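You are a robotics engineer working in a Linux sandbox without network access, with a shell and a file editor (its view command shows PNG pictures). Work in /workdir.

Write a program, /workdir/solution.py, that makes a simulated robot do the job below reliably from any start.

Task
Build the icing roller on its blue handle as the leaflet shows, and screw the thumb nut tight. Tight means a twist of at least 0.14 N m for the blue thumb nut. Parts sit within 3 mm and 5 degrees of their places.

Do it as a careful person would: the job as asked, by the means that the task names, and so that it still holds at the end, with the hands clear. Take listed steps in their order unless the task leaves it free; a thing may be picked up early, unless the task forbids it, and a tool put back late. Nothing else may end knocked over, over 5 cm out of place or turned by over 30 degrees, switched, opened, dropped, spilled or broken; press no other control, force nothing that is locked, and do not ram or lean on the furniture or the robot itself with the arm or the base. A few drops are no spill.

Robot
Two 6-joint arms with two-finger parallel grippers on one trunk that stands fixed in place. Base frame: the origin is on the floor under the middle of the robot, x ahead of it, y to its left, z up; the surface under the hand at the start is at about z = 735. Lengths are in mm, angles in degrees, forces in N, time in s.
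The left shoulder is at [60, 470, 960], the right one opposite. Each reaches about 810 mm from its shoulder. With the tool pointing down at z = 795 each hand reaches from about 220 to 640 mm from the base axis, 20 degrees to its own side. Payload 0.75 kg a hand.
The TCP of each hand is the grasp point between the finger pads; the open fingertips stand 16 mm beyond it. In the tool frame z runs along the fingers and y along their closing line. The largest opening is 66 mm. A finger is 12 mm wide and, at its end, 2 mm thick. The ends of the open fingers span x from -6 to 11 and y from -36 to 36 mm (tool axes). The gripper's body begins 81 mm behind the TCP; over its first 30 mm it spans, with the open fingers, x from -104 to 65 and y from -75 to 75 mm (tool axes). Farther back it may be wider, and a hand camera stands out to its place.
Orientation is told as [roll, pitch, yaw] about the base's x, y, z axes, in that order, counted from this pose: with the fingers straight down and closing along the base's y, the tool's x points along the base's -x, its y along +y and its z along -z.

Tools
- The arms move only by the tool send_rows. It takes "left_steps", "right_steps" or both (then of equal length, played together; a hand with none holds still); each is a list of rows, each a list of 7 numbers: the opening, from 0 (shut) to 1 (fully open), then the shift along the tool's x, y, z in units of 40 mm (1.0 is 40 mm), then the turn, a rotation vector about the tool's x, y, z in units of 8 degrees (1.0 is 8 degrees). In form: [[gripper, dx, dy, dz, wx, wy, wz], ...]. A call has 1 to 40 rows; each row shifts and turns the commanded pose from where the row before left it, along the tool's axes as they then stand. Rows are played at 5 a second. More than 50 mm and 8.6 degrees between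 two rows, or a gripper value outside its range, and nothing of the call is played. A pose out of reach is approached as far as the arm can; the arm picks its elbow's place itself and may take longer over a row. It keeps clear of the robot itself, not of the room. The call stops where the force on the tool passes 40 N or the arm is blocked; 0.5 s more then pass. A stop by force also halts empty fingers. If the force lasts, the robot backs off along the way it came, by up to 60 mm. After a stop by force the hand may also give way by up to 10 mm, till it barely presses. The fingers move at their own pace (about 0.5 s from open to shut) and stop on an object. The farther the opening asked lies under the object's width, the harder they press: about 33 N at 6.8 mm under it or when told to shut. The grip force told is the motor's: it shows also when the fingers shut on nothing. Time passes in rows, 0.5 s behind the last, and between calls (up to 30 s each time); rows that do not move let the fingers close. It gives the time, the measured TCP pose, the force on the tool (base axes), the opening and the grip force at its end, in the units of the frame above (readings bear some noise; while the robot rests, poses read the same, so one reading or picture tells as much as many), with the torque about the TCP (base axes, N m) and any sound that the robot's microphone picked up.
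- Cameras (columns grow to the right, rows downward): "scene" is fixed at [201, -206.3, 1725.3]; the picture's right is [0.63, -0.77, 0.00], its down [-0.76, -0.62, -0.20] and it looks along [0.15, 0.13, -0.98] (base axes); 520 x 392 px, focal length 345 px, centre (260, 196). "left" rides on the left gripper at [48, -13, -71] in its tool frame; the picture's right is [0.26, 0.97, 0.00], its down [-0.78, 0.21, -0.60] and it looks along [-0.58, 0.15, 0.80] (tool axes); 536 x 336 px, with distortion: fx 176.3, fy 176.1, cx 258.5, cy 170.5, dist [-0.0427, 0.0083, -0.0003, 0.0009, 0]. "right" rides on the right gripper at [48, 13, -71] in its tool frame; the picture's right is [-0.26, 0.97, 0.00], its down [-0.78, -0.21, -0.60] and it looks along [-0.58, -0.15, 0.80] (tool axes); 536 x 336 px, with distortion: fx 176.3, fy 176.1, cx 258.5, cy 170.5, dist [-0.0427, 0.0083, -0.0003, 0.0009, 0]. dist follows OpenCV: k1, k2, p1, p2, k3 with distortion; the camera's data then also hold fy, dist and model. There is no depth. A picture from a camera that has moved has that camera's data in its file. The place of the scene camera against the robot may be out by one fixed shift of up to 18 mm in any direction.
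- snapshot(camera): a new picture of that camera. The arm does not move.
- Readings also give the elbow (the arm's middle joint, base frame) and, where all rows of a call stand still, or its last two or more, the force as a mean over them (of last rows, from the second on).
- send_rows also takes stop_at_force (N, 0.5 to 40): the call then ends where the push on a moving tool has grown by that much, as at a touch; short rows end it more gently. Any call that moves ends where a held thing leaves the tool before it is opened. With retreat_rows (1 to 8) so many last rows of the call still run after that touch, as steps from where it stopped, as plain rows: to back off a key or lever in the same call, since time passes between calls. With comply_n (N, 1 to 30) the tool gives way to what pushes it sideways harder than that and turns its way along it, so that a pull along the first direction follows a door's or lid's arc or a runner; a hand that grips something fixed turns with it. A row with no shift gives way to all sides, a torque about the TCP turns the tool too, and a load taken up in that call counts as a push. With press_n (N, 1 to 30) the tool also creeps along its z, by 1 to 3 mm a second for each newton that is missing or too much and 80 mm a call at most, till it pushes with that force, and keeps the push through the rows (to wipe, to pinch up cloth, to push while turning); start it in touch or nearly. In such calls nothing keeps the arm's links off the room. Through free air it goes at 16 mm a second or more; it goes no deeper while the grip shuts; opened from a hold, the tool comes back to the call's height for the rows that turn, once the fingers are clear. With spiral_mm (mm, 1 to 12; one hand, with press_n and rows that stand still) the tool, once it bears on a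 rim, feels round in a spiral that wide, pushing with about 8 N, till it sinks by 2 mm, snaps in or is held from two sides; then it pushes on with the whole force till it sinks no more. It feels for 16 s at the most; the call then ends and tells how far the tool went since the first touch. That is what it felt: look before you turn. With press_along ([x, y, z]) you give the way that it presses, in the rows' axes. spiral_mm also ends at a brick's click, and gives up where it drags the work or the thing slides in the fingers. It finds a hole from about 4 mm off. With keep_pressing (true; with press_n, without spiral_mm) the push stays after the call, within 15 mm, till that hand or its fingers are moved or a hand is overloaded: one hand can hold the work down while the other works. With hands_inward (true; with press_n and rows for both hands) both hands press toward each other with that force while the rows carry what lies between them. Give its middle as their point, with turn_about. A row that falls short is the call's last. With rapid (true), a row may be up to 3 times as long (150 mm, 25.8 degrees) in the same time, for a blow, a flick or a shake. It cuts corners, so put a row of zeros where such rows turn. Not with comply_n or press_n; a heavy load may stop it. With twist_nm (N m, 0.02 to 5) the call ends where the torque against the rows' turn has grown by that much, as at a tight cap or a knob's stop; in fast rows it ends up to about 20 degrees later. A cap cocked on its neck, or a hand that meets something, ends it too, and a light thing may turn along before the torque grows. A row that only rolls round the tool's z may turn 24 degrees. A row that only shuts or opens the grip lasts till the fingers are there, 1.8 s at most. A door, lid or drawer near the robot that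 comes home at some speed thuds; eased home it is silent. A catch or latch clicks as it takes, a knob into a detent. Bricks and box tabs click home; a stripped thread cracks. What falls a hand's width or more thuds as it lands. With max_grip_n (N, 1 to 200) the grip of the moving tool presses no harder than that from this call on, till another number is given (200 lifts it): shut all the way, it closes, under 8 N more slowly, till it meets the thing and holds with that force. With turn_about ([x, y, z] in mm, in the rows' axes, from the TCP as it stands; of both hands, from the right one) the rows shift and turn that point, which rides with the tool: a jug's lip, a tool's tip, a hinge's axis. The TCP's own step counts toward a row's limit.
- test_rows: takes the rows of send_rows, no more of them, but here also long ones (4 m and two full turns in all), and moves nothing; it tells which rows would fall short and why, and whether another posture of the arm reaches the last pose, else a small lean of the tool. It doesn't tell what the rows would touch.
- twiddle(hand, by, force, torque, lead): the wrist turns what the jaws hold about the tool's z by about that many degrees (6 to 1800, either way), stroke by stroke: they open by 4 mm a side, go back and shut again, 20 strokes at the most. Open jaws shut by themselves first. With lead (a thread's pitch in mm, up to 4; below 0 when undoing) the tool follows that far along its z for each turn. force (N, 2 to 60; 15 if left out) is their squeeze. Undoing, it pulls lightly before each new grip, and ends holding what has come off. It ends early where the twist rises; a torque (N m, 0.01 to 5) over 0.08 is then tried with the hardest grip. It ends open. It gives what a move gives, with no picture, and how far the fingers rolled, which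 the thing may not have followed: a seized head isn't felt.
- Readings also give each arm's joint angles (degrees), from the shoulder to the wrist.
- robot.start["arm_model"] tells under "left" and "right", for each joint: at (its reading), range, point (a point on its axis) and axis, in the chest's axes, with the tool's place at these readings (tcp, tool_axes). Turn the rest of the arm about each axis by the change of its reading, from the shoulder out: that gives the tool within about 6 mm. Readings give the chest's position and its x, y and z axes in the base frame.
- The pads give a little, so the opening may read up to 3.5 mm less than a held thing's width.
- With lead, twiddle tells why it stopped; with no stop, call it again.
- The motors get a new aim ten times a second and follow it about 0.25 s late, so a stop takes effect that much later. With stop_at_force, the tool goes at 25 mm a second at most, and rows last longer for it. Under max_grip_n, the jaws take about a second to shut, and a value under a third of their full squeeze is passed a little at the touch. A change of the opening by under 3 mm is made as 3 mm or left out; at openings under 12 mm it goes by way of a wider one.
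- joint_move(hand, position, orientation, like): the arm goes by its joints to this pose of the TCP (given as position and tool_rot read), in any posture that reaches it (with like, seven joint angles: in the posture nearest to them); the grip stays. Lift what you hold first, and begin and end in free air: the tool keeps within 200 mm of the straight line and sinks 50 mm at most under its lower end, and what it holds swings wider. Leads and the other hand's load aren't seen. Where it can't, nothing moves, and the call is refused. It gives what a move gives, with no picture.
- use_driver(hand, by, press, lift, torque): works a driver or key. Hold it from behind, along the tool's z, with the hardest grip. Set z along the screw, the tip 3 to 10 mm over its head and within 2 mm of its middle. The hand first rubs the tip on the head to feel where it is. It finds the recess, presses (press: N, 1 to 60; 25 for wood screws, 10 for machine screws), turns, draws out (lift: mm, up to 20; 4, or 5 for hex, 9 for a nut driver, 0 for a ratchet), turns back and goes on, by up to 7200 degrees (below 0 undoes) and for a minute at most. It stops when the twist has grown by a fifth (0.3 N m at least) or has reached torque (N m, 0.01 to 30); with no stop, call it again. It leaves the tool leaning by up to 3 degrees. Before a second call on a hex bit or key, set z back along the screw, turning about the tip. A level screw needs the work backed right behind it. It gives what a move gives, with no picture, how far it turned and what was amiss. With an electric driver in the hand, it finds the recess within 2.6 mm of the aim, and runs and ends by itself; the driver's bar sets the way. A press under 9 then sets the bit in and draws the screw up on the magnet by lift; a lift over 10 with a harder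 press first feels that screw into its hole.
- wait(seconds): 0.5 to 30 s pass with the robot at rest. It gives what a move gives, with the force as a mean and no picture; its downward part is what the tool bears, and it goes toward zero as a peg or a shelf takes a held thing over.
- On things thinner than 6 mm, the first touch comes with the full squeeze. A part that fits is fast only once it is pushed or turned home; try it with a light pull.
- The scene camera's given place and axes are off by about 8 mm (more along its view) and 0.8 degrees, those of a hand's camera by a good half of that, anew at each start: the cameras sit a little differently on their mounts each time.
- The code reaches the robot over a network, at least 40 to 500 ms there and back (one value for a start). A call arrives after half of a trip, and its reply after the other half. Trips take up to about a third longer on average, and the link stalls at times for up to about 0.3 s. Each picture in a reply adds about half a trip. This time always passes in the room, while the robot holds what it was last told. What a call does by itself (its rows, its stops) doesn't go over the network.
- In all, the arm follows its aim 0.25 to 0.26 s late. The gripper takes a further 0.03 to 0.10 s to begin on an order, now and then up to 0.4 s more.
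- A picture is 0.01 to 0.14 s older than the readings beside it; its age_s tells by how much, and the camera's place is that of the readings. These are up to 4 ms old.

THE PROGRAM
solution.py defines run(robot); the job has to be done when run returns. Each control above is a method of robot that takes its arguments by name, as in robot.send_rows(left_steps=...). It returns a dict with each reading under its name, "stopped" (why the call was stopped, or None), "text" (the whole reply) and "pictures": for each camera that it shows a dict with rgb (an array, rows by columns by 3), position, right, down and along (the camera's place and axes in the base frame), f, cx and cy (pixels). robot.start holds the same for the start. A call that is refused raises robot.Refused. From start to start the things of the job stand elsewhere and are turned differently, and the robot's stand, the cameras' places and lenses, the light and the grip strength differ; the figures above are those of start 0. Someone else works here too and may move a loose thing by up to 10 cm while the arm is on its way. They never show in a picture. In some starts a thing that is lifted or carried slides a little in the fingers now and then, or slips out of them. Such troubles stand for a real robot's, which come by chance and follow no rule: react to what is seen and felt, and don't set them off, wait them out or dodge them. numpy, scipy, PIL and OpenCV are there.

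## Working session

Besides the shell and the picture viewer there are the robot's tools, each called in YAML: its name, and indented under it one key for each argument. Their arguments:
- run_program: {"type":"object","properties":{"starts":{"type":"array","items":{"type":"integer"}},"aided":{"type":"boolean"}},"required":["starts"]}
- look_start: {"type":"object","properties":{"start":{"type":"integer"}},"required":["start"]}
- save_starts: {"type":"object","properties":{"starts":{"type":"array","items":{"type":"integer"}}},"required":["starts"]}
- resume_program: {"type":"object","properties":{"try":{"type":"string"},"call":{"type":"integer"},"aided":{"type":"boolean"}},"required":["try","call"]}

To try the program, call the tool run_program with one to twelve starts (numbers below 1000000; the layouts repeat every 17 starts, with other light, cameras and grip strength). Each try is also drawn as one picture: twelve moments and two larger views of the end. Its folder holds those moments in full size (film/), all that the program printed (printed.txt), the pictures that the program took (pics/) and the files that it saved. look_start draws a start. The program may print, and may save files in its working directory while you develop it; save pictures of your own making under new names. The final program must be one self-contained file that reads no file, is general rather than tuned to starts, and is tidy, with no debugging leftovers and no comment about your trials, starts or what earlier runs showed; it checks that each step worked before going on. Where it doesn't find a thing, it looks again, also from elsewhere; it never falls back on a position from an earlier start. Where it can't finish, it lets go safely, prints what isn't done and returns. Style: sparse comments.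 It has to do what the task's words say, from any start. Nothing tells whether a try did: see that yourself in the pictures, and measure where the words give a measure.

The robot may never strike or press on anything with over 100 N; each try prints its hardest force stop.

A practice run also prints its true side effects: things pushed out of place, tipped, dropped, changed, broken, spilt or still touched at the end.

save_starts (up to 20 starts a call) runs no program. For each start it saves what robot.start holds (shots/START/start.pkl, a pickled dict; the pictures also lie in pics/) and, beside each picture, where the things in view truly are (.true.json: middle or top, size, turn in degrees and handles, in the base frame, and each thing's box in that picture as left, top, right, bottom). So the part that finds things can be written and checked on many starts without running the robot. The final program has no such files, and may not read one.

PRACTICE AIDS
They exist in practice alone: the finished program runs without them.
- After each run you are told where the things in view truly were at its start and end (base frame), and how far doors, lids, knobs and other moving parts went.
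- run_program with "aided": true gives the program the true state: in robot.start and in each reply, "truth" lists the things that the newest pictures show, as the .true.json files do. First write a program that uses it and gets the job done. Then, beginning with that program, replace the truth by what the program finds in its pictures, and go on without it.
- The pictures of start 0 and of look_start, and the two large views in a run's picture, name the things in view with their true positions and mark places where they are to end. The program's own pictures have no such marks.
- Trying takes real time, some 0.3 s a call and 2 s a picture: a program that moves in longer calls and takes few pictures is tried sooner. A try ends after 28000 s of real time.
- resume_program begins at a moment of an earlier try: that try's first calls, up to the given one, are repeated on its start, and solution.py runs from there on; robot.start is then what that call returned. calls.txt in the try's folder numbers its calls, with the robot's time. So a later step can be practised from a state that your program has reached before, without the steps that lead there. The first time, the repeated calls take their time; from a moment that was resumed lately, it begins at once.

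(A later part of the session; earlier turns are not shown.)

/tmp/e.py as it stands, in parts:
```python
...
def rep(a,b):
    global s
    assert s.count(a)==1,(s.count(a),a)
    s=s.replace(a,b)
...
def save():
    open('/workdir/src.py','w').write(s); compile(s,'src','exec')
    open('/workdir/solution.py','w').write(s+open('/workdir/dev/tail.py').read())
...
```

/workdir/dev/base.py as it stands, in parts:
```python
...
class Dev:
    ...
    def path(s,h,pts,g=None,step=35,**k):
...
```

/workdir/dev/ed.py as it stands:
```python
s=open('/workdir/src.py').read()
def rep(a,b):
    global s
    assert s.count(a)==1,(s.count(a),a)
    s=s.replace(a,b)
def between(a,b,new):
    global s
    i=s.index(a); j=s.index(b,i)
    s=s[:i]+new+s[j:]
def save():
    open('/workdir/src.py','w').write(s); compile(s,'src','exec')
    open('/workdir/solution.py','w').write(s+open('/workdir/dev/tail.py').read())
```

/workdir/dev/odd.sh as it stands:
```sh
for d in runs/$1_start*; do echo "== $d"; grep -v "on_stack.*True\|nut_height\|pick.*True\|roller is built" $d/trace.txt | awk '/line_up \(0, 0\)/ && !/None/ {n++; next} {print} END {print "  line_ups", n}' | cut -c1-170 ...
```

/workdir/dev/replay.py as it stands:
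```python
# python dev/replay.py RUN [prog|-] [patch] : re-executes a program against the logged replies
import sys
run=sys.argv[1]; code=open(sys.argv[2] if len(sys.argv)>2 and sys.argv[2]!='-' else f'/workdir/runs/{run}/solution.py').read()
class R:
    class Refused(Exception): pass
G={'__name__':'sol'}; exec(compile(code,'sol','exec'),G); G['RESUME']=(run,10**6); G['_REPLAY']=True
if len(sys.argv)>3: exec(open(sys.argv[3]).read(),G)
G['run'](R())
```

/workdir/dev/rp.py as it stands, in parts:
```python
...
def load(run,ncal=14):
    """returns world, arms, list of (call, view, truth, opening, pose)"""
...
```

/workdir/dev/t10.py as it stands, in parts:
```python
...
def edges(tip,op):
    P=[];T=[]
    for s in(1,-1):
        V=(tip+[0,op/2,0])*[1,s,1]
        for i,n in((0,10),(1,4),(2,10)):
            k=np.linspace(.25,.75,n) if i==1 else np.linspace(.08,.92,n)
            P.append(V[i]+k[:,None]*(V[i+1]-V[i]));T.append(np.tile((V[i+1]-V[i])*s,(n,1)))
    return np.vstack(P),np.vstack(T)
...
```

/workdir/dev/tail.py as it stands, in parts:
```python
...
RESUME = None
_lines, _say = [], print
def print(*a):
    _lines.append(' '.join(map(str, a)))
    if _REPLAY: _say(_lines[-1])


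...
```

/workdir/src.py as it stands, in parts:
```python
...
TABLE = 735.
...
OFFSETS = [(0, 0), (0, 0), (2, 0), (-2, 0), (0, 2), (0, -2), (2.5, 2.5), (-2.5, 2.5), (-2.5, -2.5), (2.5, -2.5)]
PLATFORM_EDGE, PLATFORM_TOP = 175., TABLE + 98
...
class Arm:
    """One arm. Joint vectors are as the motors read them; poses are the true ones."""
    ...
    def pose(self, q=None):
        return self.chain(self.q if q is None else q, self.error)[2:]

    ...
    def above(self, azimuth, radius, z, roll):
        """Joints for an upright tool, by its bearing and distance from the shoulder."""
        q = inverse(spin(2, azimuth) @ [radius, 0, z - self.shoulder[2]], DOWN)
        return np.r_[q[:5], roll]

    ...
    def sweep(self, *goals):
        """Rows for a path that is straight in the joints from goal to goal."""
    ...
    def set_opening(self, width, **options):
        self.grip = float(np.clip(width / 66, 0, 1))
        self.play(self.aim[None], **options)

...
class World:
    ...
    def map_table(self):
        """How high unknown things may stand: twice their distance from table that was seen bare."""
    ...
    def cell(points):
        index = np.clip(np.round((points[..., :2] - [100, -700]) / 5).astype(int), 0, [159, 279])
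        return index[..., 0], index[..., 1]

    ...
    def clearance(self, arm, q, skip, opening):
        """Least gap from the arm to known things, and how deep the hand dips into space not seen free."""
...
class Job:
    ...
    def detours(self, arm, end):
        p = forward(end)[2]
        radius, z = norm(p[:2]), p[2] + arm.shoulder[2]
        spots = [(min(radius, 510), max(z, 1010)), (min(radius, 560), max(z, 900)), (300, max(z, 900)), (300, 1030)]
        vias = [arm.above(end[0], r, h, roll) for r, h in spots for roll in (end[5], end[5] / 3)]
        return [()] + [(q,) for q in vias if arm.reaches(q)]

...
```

View /workdir/view/m.png

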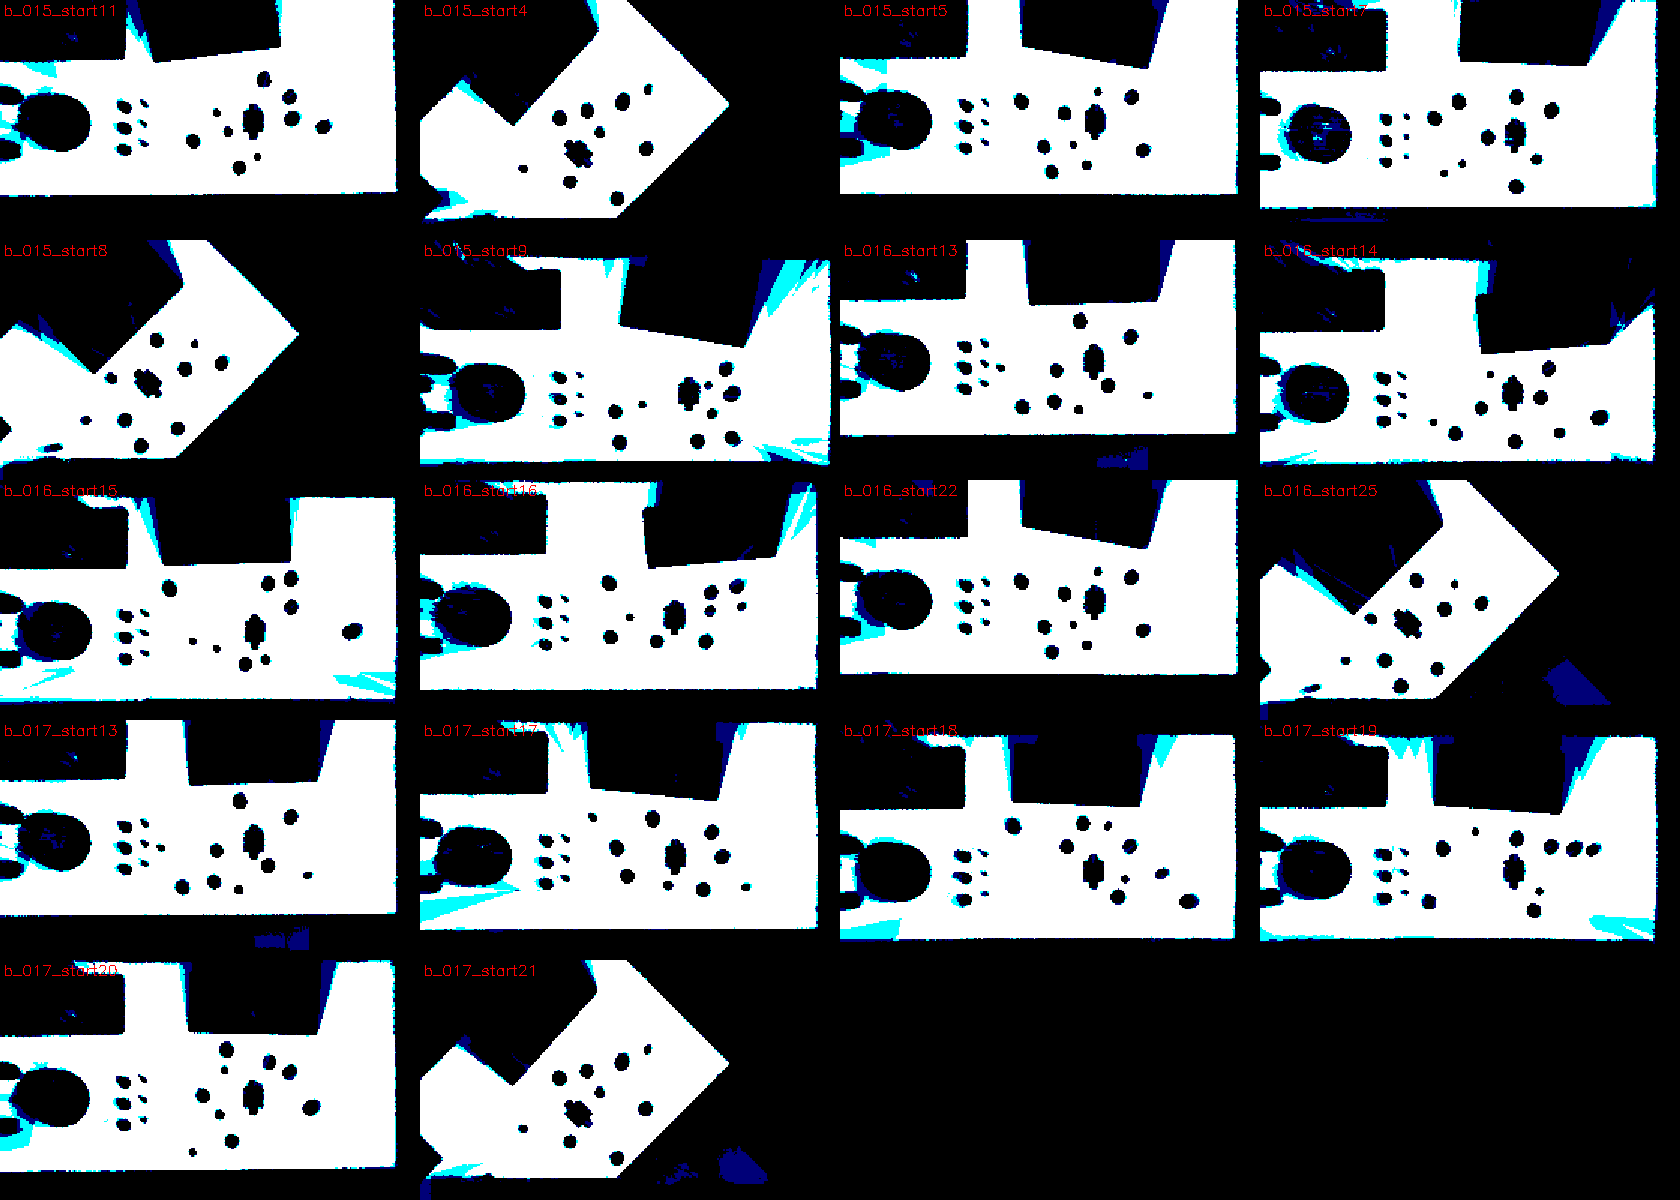

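```bash
cd /workdir && cat dev/ed.py - > /tmp/e.py <<'E'
rep("from scipy.spatial.transform import Rotation\n","from scipy.spatial import ConvexHull\nfrom scipy.spatial.transform import Rotation\n")
rep("PLATFORM_EDGE, PLATFORM_TOP = 175., TABLE + 98\n","PLATFORM_EDGE, PLATFORM_TOP = 175., TABLE + 98\nOWN_GROUND = [(0, -560), (0, 560), (300, -525), (300, 525)]\n")
rep("        self.bare, self.unknown = np.zeros((160, 280), bool), np.zeros((160, 280))\n","        self.bare, self.unknown, self.to_walls = np.zeros((160, 280), bool), np.zeros((160, 280)), np.full((160, 280), 99.)\n")
rep('''        """How high unknown things may stand: twice their distance from table that was seen bare."""''',
'''        """Unknown things may stand twice as high as they are far from bare table; walls may stand at its edges."""''')
rep('''        self.bare = bare.copy()
''','''        labels = cv2.connectedComponents(bare.astype(np.uint8))[1]
        self.bare = labels == np.bincount(labels[bare]).argmax()
        sides = ConvexHull(np.vstack([cells[self.bare, :2], OWN_GROUND])).equations
        self.to_walls = -(cells[..., :2] @ sides[:, :2].T + sides[:, 2]).max(-1)
''')
rep('''        height = self.unknown[self.cell(points)]
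''','''        cell = self.cell(points)
        gap, height = np.minimum(gap, self.to_walls[cell]), self.unknown[cell]
''')
rep("        goal = arm.above(0, 240, 1060, 0)\n","        goal = arm.above(-12 * arm.side, 220, 1060, 0)\n")
rep("abs(other.q[0]) > 10 and","abs(other.q[0]) > 16 and")
save()
E
python /tmp/e.py; cat > /tmp/p.py <<'E'
def mount(self,k):
    import importlib
    G={}; exec(open('/workdir/src.py').read(),G)
    w=self.world
    G['World'].map_table(w) if False else None
    f=G['World'].map_table; f(w)
    n=np.array([1,-1])/2**.5
    cells = np.mgrid[100:900:5., -700:700:5.].transpose(1,2,0)
    _say(RESUME[0],'wall-side edge',(cells[w.to_walls>0]@n).max(),'y min',cells[w.to_walls>0][:,1].min())
    a=self.arms[0]; _say(G['World'].clearance(w,a,a.above(12,220,1060,0)[None],None,66))
    raise SystemExit
Job.mount=mount
E
for r in 015_start4 017_start21 015_start8 016_start15; do echo $r; done | xargs -P2 -I{} sh -c 'OMP_NUM_THREADS=1 python dev/replay.py {} - /tmp/p.py | tail -2'
```

```text
017_start21 wall-side edge 629.3250352560273 y min -545.0
(array([23.9]), array([0.]))
015_start4 wall-side edge 625.7895013500945 y min -545.0
(array([23.3]), array([0.]))
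016_start15 wall-side edge 1021.7692988145611 y min -620.0
(array([73.]), array([0.]))
015_start8 wall-side edge 629.3250352560273 y min -545.0
(array([20.3]), array([0.]))
```

```bash
cd /workdir && cat dev/ed.py - > /tmp/e.py <<'E'
rep('''        for _ in range(5):
            ways = [self.detours(arm, end) for end in (arm.q, goal)]
            paths = [arm.sweep(*a, *b, goal) for a in ways[0] for b in ways[1]]
''','''        for attempt in range(4):
            ways = [self.detours(arm, end) for end in (arm.q, goal)]
            paths = [arm.sweep(*a, *b, goal) for a in ways[0][-2 if attempt % 2 else 0:] for b in ways[1]]
''')
save()
E
python /tmp/e.py; cat > dev/inject.py <<'E'

# ---- fault injection (dev only) ----
_start = int(_os.getcwd().split('start')[-1]) if not _REPLAY else 0
if _start in (26, 27, 28):
    OFFSETS[0] = {26: (2.2, 2.2), 27: (-4.5, 0), 28: (1, -6.5)}[_start]
else:
    _follow, _drops = Arm.follow, {29: {'white': .3, 'teal': .55, 'blue': .4}, 30: {'pink': .9, 'black': .5}, 38: {'black': .2, 'purple': .75, 'blue': .95}}.get(_start, {})

    def follow(self, path, *a, **k):
        if self.load and self.load.kind in _drops and len(path) > 9:
            n = int(len(path) * _drops.pop(self.load.kind))
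            _follow(self, path[:n + 1], *a, **k)
            print('  DROP at', self.pose()[0])
            self.set_opening(self.opening + 8)
            self.grip = 0.
            return _follow(self, path[min(n + 1, len(path) - 1):], *a, **k)
        return _follow(self, path, *a, **k)
    Arm.follow = follow
E
cat src.py dev/tail.py dev/inject.py > solution.py
```

```text
(no output)
```

run_program:
  starts: [26,27,28,29,30,38]
  aided: true

```text
start 26: the program ran to its end; ended at 686 s after 317 calls; force stops 0; side effects: none; picture: runs/018_start26/film.png
truly, at the start (base frame, mm): white guide ring middle [388.0, -338.0, 743.0], turned -169.0 degrees; pink pearl ring middle [234.0, -228.0, 743.0], turned 41.0 degrees; black spacer middle [418.0, -265.0, 743.0], turned -59.0 degrees; teal zigzag ring middle [245.0, -340.0, 743.0], turned 128.0 degrees; black spacer middle [354.0, -45.0, 743.0], turned 58.0 degrees; purple wave ring middle [331.0, 44.0, 743.0], turned 154.0 degrees; white guide ring middle [230.0, 27.0, 743.0], turned -114.0 degrees; blue thumb nut middle [325.0, -275.0, 743.0], turned -15.0 degrees; roller handle middle [390.0, -200.0, 842.0], turned -90.0 degrees; nozzle cover middle [385.0, 157.0, 751.0], turned -90.0 degrees; nozzle cover middle [320.0, 157.0, 751.0], turned -90.0 degrees; nozzle cover middle [450.0, 157.0, 751.0], turned -90.0 degrees; orange ribbed ring middle [470.0, -320.0, 743.0], turned -90.0 degrees; yellow screw ring middle [370.0, 223.0, 743.0], turned -90.0 degrees; teal screw ring middle [300.0, 223.0, 743.0], turned -90.0 degrees; pink screw ring middle [440.0, 223.0, 743.0], turned -90.0 degrees
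truly, at the end (base frame, mm): white guide ring middle [390.0, -200.0, 923.0], turned -156.0 degrees; pink pearl ring middle [390.0, -200.0, 844.0], turned -94.0 degrees; teal zigzag ring middle [390.0, -200.0, 876.0], turned -169.0 degrees; black spacer middle [390.0, -200.0, 892.0], turned 34.0 degrees; purple wave ring middle [390.0, -200.0, 907.0], turned 142.0 degrees; white guide ring middle [390.0, -200.0, 828.0], turned 110.0 degrees; blue thumb nut middle [390.0, -200.0, 942.0], turned 38.0 degrees; bottle caddy middle [390.0, 435.0, 756.0], turned -90.0 degrees; pink icing bottle middle [300.0, 605.0, 786.0], turned -95.0 degrees; piping nozzle middle [320.0, 290.0, 752.0], turned -90.0 degrees; piping nozzle middle [385.0, 290.0, 752.0], turned -90.0 degrees; roller handle middle [390.0, -200.0, 842.0], turned -92.0 degrees; teal screw ring middle [300.0, 223.0, 743.0], turned -90.0 degrees; piping nozzle middle [450.0, 290.0, 752.0], turned -90.0 degrees; yellow screw ring middle [370.0, 223.0, 743.0], turned -90.0 degrees; orange ribbed ring middle [470.0, -320.0, 743.0], turned -90.0 degrees
The roller is built; the thumb nut bore 0.44 N m. | cpu 51 s

start 27: the program ran to its end; ended at 842 s after 465 calls; force stops 0; side effects: none; picture: runs/018_start27/film.png
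truly, at the start (base frame, mm): white guide ring middle [445.0, -447.0, 743.0], turned -21.0 degrees; pink pearl ring middle [547.0, -72.0, 743.0], turned 10.0 degrees; black spacer middle [338.0, -22.0, 743.0], turned 76.0 degrees; teal zigzag ring middle [614.0, -374.0, 743.0], turned 152.0 degrees; black spacer middle [407.0, -106.0, 743.0], turned -96.0 degrees; purple wave ring middle [363.0, -366.0, 743.0], turned -5.0 degrees; white guide ring middle [369.0, 88.0, 743.0], turned 52.0 degrees; blue thumb nut middle [530.0, -210.0, 743.0], turned -139.0 degrees; nozzle cover middle [420.0, 207.0, 751.0], turned -90.0 degrees; roller handle middle [490.0, -150.0, 842.0], turned -90.0 degrees; nozzle cover middle [485.0, 207.0, 751.0], turned -90.0 degrees; orange ribbed ring middle [570.0, -270.0, 743.0], turned -90.0 degrees; nozzle cover middle [550.0, 207.0, 751.0], turned -90.0 degrees
truly, at the end (base frame, mm): white guide ring middle [490.0, -150.0, 923.0], turned 11.0 degrees; pink pearl ring middle [490.0, -150.0, 844.0], turned 4.0 degrees; black spacer middle [490.0, -150.0, 892.0], turned 51.0 degrees; teal zigzag ring middle [490.0, -150.0, 876.0], turned 173.0 degrees; black spacer middle [490.0, -150.0, 860.0], turned 130.0 degrees; purple wave ring middle [490.0, -150.0, 907.0], turned 9.0 degrees; white guide ring middle [490.0, -150.0, 828.0], turned 11.0 degrees; blue thumb nut middle [490.0, -150.0, 942.0], turned 106.0 degrees; piping nozzle middle [420.0, 340.0, 752.0], turned -90.0 degrees; teal screw ring middle [400.0, 273.0, 743.0], turned -90.0 degrees; piping nozzle middle [485.0, 340.0, 752.0], turned -90.0 degrees; bottle caddy middle [490.0, 485.0, 756.0], turned -90.0 degrees; pink icing bottle middle [400.0, 655.0, 786.0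], turned -95.0 degrees; yellow screw ring middle [470.0, 273.0, 743.0], turned -90.0 degrees; nozzle cover middle [420.0, 207.0, 751.0], turned -90.0 degrees; piping nozzle middle [550.0, 340.0, 752.0], turned -90.0 degrees
The roller is built; the thumb nut bore 0.46 N m. | cpu 58 s

start 28: the program ran to its end; ended at 826 s after 454 calls; force stops 0; side effects: none; picture: runs/018_start28/film.png
truly, at the start (base frame, mm): white guide ring middle [497.0, -277.0, 743.0], turned -144.0 degrees; pink pearl ring middle [627.0, -185.0, 743.0], turned 68.0 degrees; black spacer middle [373.0, -163.0, 743.0], turned -127.0 degrees; teal zigzag ring middle [470.0, -380.0, 743.0], turned -122.0 degrees; black spacer middle [520.0, -28.0, 743.0], turned -18.0 degrees; purple wave ring middle [338.0, -102.0, 743.0], turned -16.0 degrees; white guide ring middle [426.0, 48.0, 743.0], turned -121.0 degrees; blue thumb nut middle [457.0, -66.0, 743.0], turned 26.0 degrees; nozzle cover middle [420.0, 207.0, 751.0], turned -90.0 degrees; roller handle middle [490.0, -150.0, 842.0], turned -90.0 degrees; nozzle cover middle [485.0, 207.0, 751.0], turned -90.0 degrees; teal screw ring middle [400.0, 273.0, 743.0], turned -90.0 degrees; nozzle cover middle [550.0, 207.0, 751.0], turned -90.0 degrees; yellow screw ring middle [470.0, 273.0, 743.0], turned -90.0 degrees; pink screw ring middle [540.0, 273.0, 743.0], turned -90.0 degrees; piping nozzle middle [420.0, 340.0, 752.0], turned -90.0 degrees
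truly, at the end (base frame, mm): white guide ring middle [490.0, -150.0, 923.0], turned -131.0 degrees; pink pearl ring middle [490.0, -150.0, 844.0], turned 66.0 degrees; black spacer middle [490.0, -150.0, 860.0], turned -65.0 degrees; teal zigzag ring middle [490.0, -150.0, 876.0], turned -101.0 degrees; black spacer middle [490.0, -150.0, 892.0], turned -34.0 degrees; purple wave ring middle [490.0, -150.0, 907.0], turned -36.0 degrees; white guide ring middle [490.0, -150.0, 828.0], turned -138.0 degrees; blue thumb nut middle [490.0, -150.0, 942.0], turned 117.0 degrees; piping nozzle middle [420.0, 340.0, 752.0], turned -90.0 degrees; teal screw ring middle [400.0, 273.0, 743.0], turned -90.0 degrees; bottle caddy middle [490.0, 485.0, 756.0], turned -90.0 degrees; piping nozzle middle [485.0, 340.0, 752.0], turned -90.0 degrees; pink icing bottle middle [400.0, 655.0, 786.0], turned -95.0 degrees; yellow screw ring middle [470.0, 273.0, 743.0], turned -90.0 degrees; nozzle cover middle [420.0, 207.0, 751.0], turned -90.0 degrees; piping nozzle middle [550.0, 340.0, 752.0], turned -90.0 degrees
The roller is built; the thumb nut bore 0.30 N m. | cpu 61 s

start 29: the program ran to its end; ended at 687 s after 368 calls; force stops 0; side effects: none; picture: runs/018_start29/film.png
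truly, at the start (base frame, mm): white guide ring middle [336.0, -402.0, 743.0], turned -141.0 degrees; pink pearl ring middle [229.0, -18.0, 743.0], turned 8.0 degrees; black spacer middle [423.0, -75.0, 743.0], turned 139.0 degrees; teal zigzag ring middle [458.0, -374.0, 743.0], turned -79.0 degrees; black spacer middle [314.0, -143.0, 743.0], turned 26.0 degrees; purple wave ring middle [382.0, -240.0, 743.0], turned 45.0 degrees; white guide ring middle [461.0, 22.0, 743.0], turned 145.0 degrees; blue thumb nut middle [302.0, -17.0, 743.0], turned -29.0 degrees; roller handle middle [390.0, -150.0, 842.0], turned -90.0 degrees; nozzle cover middle [320.0, 207.0, 751.0], turned -90.0 degrees; nozzle cover middle [385.0, 207.0, 751.0], turned -90.0 degrees; nozzle cover middle [450.0, 207.0, 751.0], turned -90.0 degrees; teal screw ring middle [300.0, 273.0, 743.0], turned -90.0 degrees; orange ribbed ring middle [470.0, -270.0, 743.0], turned -90.0 degrees; yellow screw ring middle [370.0, 273.0, 743.0], turned -90.0 degrees; pink screw ring middle [440.0, 273.0, 743.0], turned -90.0 degrees
truly, at the end (base frame, mm): white guide ring middle [390.0, -150.0, 828.0], turned -117.0 degrees; pink pearl ring middle [390.0, -150.0, 844.0], turned -129.0 degrees; black spacer middle [390.0, -150.0, 892.0], turned 143.0 degrees; teal zigzag ring middle [390.0, -150.0, 876.0], turned -87.0 degrees; black spacer middle [390.0, -150.0, 860.0], turned 37.0 degrees; purple wave ring middle [390.0, -150.0, 907.0], turned -153.0 degrees; white guide ring middle [390.0, -150.0, 923.0], turned 49.0 degrees; blue thumb nut middle [390.0, -150.0, 942.0], turned 118.0 degrees; piping nozzle middle [320.0, 340.0, 752.0], turned -90.0 degrees; bottle caddy middle [390.0, 485.0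, 756.0], turned -90.0 degrees; piping nozzle middle [385.0, 340.0, 752.0], turned -90.0 degrees; teal screw ring middle [300.0, 273.0, 743.0], turned -90.0 degrees; yellow screw ring middle [370.0, 273.0, 743.0], turned -90.0 degrees; piping nozzle middle [450.0, 340.0, 752.0], turned -90.0 degrees; nozzle cover middle [320.0, 207.0, 751.0], turned -90.0 degrees; pink screw ring middle [440.0, 273.0, 743.0], turned -90.0 degrees
The roller is built; the thumb nut bore 0.30 N m. | cpu 62 s

start 30: the program ran to its end; ended at 321 s after 138 calls; force stops 0; side effects: none; picture: runs/018_start30/film.png
truly, at the start (base frame, mm): white guide ring middle [359.0, -20.0, 743.0], turned -89.0 degrees; pink pearl ring middle [623.0, -104.0, 743.0], turned 32.0 degrees; black spacer middle [378.0, -327.0, 743.0], turned -122.0 degrees; teal zigzag ring middle [461.0, -27.0, 743.0], turned 147.0 degrees; black spacer middle [471.0, 158.0, 743.0], turned -3.0 degrees; purple wave ring middle [411.0, -197.0, 743.0], turned -20.0 degrees; white guide ring middle [341.0, 85.0, 743.0], turned 140.0 degrees; blue thumb nut middle [332.0, -100.0, 743.0], turned -119.0 degrees; nozzle cover middle [420.0, 207.0, 751.0], turned -90.0 degrees; nozzle cover middle [485.0, 207.0, 751.0], turned -90.0 degrees; teal screw ring middle [400.0, 273.0, 743.0], turned -90.0 degrees; yellow screw ring middle [470.0, 273.0, 743.0], turned -90.0 degrees; nozzle cover middle [550.0, 207.0, 751.0], turned -90.0 degrees; piping nozzle middle [420.0, 340.0, 752.0], turned -90.0 degrees; roller handle middle [490.0, -150.0, 842.0], turned -90.0 degrees; pink screw ring middle [540.0, 273.0, 743.0], turned -90.0 degrees
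truly, at the end (base frame, mm): white guide ring middle [359.0, -20.0, 743.0], turned -89.0 degrees; pink pearl ring middle [823.0, -581.0, 743.0], turned -141.0 degrees; black spacer middle [378.0, -327.0, 743.0], turned -122.0 degrees; teal zigzag ring middle [461.0, -27.0, 743.0], turned 147.0 degrees; black spacer middle [471.0, 158.0, 743.0], turned -3.0 degrees; purple wave ring middle [411.0, -197.0, 743.0], turned -20.0 degrees; white guide ring middle [490.0, -150.0, 828.0], turned 117.0 degrees; blue thumb nut middle [332.0, -100.0, 743.0], turned -119.0 degrees; piping nozzle middle [420.0, 340.0, 752.0], turned -90.0 degrees; teal screw ring middle [400.0, 273.0, 743.0], turned -90.0 degrees; bottle caddy middle [490.0, 485.0, 756.0], turned -90.0 degrees; piping nozzle middle [485.0, 340.0, 752.0], turned -90.0 degrees; pink icing bottle middle [400.0, 655.0, 786.0], turned -95.0 degrees; yellow screw ring middle [470.0, 273.0, 743.0], turned -90.0 degrees; nozzle cover middle [420.0, 207.0, 751.0], turned -90.0 degrees; piping nozzle middle [550.0, 340.0, 752.0], turned -90.0 degrees
Not done (no pink part was found): pink part not mounted, black part not mounted, teal part not mounted, black part not mounted, purple part not mounted, white part not mounted, blue part not mounted, thumb nut not tightened. | cpu 56 s

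start 38: the program ran to its end; ended at 642 s after 312 calls; force stops 0; side effects: none; picture: runs/018_start38/film.png
truly, at the start (base frame, mm): white guide ring middle [550.0, 25.0, 743.0], turned -110.0 degrees; pink pearl ring middle [498.0, 231.0, 743.0], turned 23.0 degrees; black spacer middle [593.0, -60.0, 743.0], turned 130.0 degrees; teal zigzag ring middle [290.0, 197.0, 743.0], turned 180.0 degrees; black spacer middle [332.0, 351.0, 743.0], turned -166.0 degrees; purple wave ring middle [399.0, -54.0, 743.0], turned 168.0 degrees; white guide ring middle [236.0, 40.0, 743.0], turned -60.0 degrees; blue thumb nut middle [452.0, 99.0, 743.0], turned 142.0 degrees; roller handle middle [382.0, 170.0, 842.0], turned -45.0 degrees; roller leaflet middle [694.0, 318.0, 868.0], turned -42.0 degrees; orange ribbed ring middle [523.0, 141.0, 743.0], turned -45.0 degrees
truly, at the end (base frame, mm): white guide ring middle [383.0, 170.0, 828.0], turned -70.0 degrees; pink pearl ring middle [383.0, 170.0, 844.0], turned 3.0 degrees; teal zigzag ring middle [382.0, 170.0, 876.0], turned -49.0 degrees; white guide ring middle [383.0, 170.0, 923.0], turned 61.0 degrees; blue thumb nut middle [393.0, 177.0, 947.0], turned -88.0 degrees
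Not done (no blue part was found): blue part not mounted, thumb nut not tightened. | cpu 72 s
```

```bash
cd /workdir; sh dev/odd.sh 018; wc -l src.py
```

```text
== runs/018_start26
  31 t  85 find_rod right [ 386.5 -198.5  819.5] res [1.  0.4 1.1 0.6] parts whi6 whi7 bla6 bla5 pur8 pin0 pin6 blu9 tea5 ora7
  46 t 119 line_up (2.2, 2.2) held [ 1.9  0.4 10.5] lean -4.2 op 47.4 [ 0.2 -0.2  4.5] true off [2. 2. 4.]
  72 t 166 line_up (2.2, 2.2) held [ 1.1  0.1 12.1] lean -4.0 op 42.9 [ 0.1 -0.5  5.7] true off [2. 2. 6.]
  95 t 211 line_up (2.2, 2.2) held [ 0.7  0.5 13.4] lean 24.0 op 24.6 [-0.1  0.2  5.1] true off [3. 3. 3.]
 123 t 266 line_up (2.2, 2.2) held [ 2.   0.4 12.4] lean 8.1 op 42.9 [-0.5  0.4  4.9] true off [3. 4. 3.]
 157 t 325 line_up (2.2, 2.2) held [ 0.5  0.  11.2] lean 0.2 op 23.8 [ 0.6 -0.1  5.6] true off [3. 3. 5.]
 180 t 367 line_up (2.2, 2.2) held [ 2.1  0.5 11.1] lean 0.0 op 42.9 [ 0.1 -0.   4.8] true off [3. 3. 4.]
 218 t 431 line_up (2.2, 2.2) held [ 1.   0.3 11.3] lean 0.0 op 48.2 [-0.   0.3  5.6] true off [2. 3. 5.]
 240 t 477 line_up (2.2, 2.2) held [ 1.8  0.2 12.2] lean -0.1 op 28.6 [ 0.4 -0.4  5.2] true off [2. 3. 5.]
  [call 247 send_rows] stopped in row 11 (right hand): the held thing left the tool; the commanded pose is now the measured one
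Starting this part again: the blue part is not in the hand
  line_ups 2
== runs/018_start27
  31 t  80 find_rod right [ 489.2 -150.9  819.5] res [0.7 0.2 1.1 1.9] parts whi6 whi8 whi0 bla10 bla9 pur4 pin7 blu5 tea6 ora7 pin0
  47 t 108 line_up (-4.5, 0) held [ 0.7  0.5 15.6] lean -16.2 op 47.9 [-0.2 -0.5  4.8] true off [-6. -1.  5.]
  87 t 170 line_up (-4.5, 0) held [ 0.4  0.1 16.1] lean -11.9 op 43.1 [-0.2  0.1  4.5] true off [-7. -1.  6.]
 128 t 234 line_up (-4.5, 0) held [ 1.6  0.4 11.2] lean 3.7 op 24.4 [ 0.6 -0.3  7.8] true off [-4. -1.  8.]
 171 t 302 line_up (-4.5, 0) held [ 0.5  0.3 11.9] lean 0.1 op 42.0 [-0.3  0.9  7.3] true off [-6.  0.  8.]
 244 t 407 line_up (-4.5, 0) held [ 1.6  0.3 11. ] lean 0.1 op 24.4 [ 0.  -0.1  4.4] true off [-5.  0.  3.]
 286 t 474 line_up (-4.5, 0) held [ 1.8  0.5 10.6] lean -0.2 op 42.8 [-0.9 -0.3  3.7] true off [-6. -1.  4.]
 320 t 524 pick white right [ 445.  -449.1] False 
 333 t 546 line_up (-4.5, 0) held [ 1.1  0.5 12.9] lean -0.1 op 47.3 [-0.2  0.3  5.1] true off [-5.  0.  5.]
 374 t 613 line_up (-4.5, 0) held [ 1.4  0.4 13.9] lean -0.0 op 30.2 [-1.  -1.   3.6] true off [-6. -1.  4.]
  line_ups 8
== runs/018_start28
  31 t  75 find_rod right [ 491.2 -145.1  819.5] res [0.4 0.5 0.9 1.1] parts whi7 whi8 bla8 bla6 pur9 pin5 blu10 ora6 tea7
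  46 t 102 line_up (1, -6.5) held [ 1.6  0.  14.3] lean -15.9 op 48.0 [-0.1  0.1  4.8] true off [ 0. -7.  5.]
  85 t 161 line_up (1, -6.5) held [ 1.4 -0.  14.5] lean -15.9 op 41.2 [ 0.2 -0.3  4. ] true off [ 0. -7.  4.]
 110 t 200 pick black right [520.8 -23.5] False 
 121 t 223 line_up (1, -6.5) held [ 1.6  0.1 11.2] lean 0.2 op 24.6 [ 0.5 -0.   4.6] true off [ 2. -6.  5.]
 160 t 283 line_up (1, -6.5) held [ 1.2  0.1 12.5] lean -0.1 op 42.7 [0.1 0.1 4.9] true off [ 1. -6.  5.]
 202 t 345 line_up (1, -6.5) held [ 0.3 -0.  14.5] lean -19.8 op 24.5 [-0.2  0.2  5.9] true off [ 0. -7.  7.]
 246 t 412 line_up (1, -6.5) held [ 2.5  0.2 11.7] lean -0.3 op 41.9 [ 0.8 -0.1  3.8] true off [ 2. -6.  4.]
 284 t 466 line_up (1, -6.5) held [ 1.3  0.2 12.5] lean -0.0 op 47.5 [-0.6 -0.   4.7] true off [ 1. -6.  5.]
 326 t 528 line_up (1, -6.5) held [ 2.4  0.2 12.8] lean 0.0 op 29.4 [-0.3 -0.3  5.3] true off [ 0. -6.  5.]
 335 t 554 line_up (0, 0) held [-0.3 -0.8 16.4] lean 7.1 op 29.4 None true off [ 0. -6.  4.]
 342 t 569 put_down [320.    0.  743.5]
 344 t 576 on_stack blue False
 359 t 603 line_up (1, -6.5) held [ 2.2  0.2 12.6] lean -0.0 op 29.4 [ 0.6 -0.2  5.4] true off [ 1. -6.  5.]
  line_ups 8
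== runs/018_start29
  31 t  77 find_rod right [ 390.9 -149.5  819.5] res [0.3 1.1 0.7 0.6] parts whi5 whi8 bla8 pin7 pur7 blu8 tea7 ora7 bla8 whi1 whi1
  DROP at [411.7 -43.4 957.7]
  [call 39] ['chest position: [-0.1, 0.1, 960.0]', 'chest axes: [[1.0, 0.0, 0.0], [0.0, 1.0, 0.0], [0.0, 0.0, 1.0]]', 'heard: thud']
Starting this part again: the white part is not in the hand
  43 t 103 on_stack white False
  DROP at [ 454.1 -317.1 1001.8]
  [call 138] ['chest position: [-0.1, 0.1, 960.0]', 'chest axes: [[1.0, 0.0, 0.0], [0.0, 1.0, 0.0], [0.0, 0.0, 1.0]]', 'heard: thud']
Starting this part again: the teal part is not in the hand
 142 t 264 on_stack teal False
 209 t 364 line_up (2, 0) held [3.4 1.  7.8] lean 20.6 op 23.8 [-0.2 -0.4  5.5] true off [3. 0. 2.]
  DROP at [ 325.4  -42.6 1010.1]
  [call 280] ['chest position: [-0.1, 0.1, 960.0]', 'chest axes: [[1.0, 0.0, 0.0], [0.0, 1.0, 0.0], [0.0, 0.0, 1.0]]', 'heard: thud']
Starting this part again: the blue part is not in the hand
 284 t 490 on_stack blue False
  line_ups 9
== runs/018_start30
  31 t  77 find_rod right [ 490.9 -146.8  819.5] res [1.2 0.7 0.8 0.7] parts whi9 whi8 bla6 bla7 pur10 pin6 blu10 tea10 ora6 tea0
  DROP at [ 507.6 -169.9  977.1]
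  [call 67] ['chest position: [0.1, 0.1, 960.0]', 'chest axes: [[1.0, 0.0, 0.0], [0.0, 1.0, 0.0], [0.0, 0.0, 1.0]]', 'heard: thud']
Starting this part again: the pink part is not in the hand
  71 t 150 on_stack pink False
Not done (no pink part was found): pink part not mounted, black part not mounted, teal part not mounted, black part not mounted, purple part not mounted, white part not m
  line_ups 1
== runs/018_start38
  31 t  77 find_rod left [385.2 170.5 819.5] res [0.2 1.1 0.5 0.3] parts whi8 whi9 bla6 bla3 pur7 pin9 blu9 tea10 ora9 whi0
  60 t 134 pick pink left [501.1 232.1] False 
  DROP at [540.6 -22.3 810.5]
Starting this part again: the black part is not in the hand
 103 t 216 on_stack black False
  DROP at [ 388.1  172.6 1009.1]
  [call 191] ['chest position: [-0.0, -0.1, 959.8]', 'chest axes: [[1.0, 0.0, 0.0], [0.0, 1.0, 0.0], [0.0, 0.0, 1.0]]', 'heard: thud']
Starting this part again: the purple part is not in the hand
 195 t 379 on_stack purple False
  DROP at [ 387.6  176.2 1000.7]
Starting this part again: the blue part is not in the hand
 257 t 484 on_stack blue False
Not done (no blue part was found): blue part not mounted, thumb nut not tightened.
  line_ups 7
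1264 src.py
```

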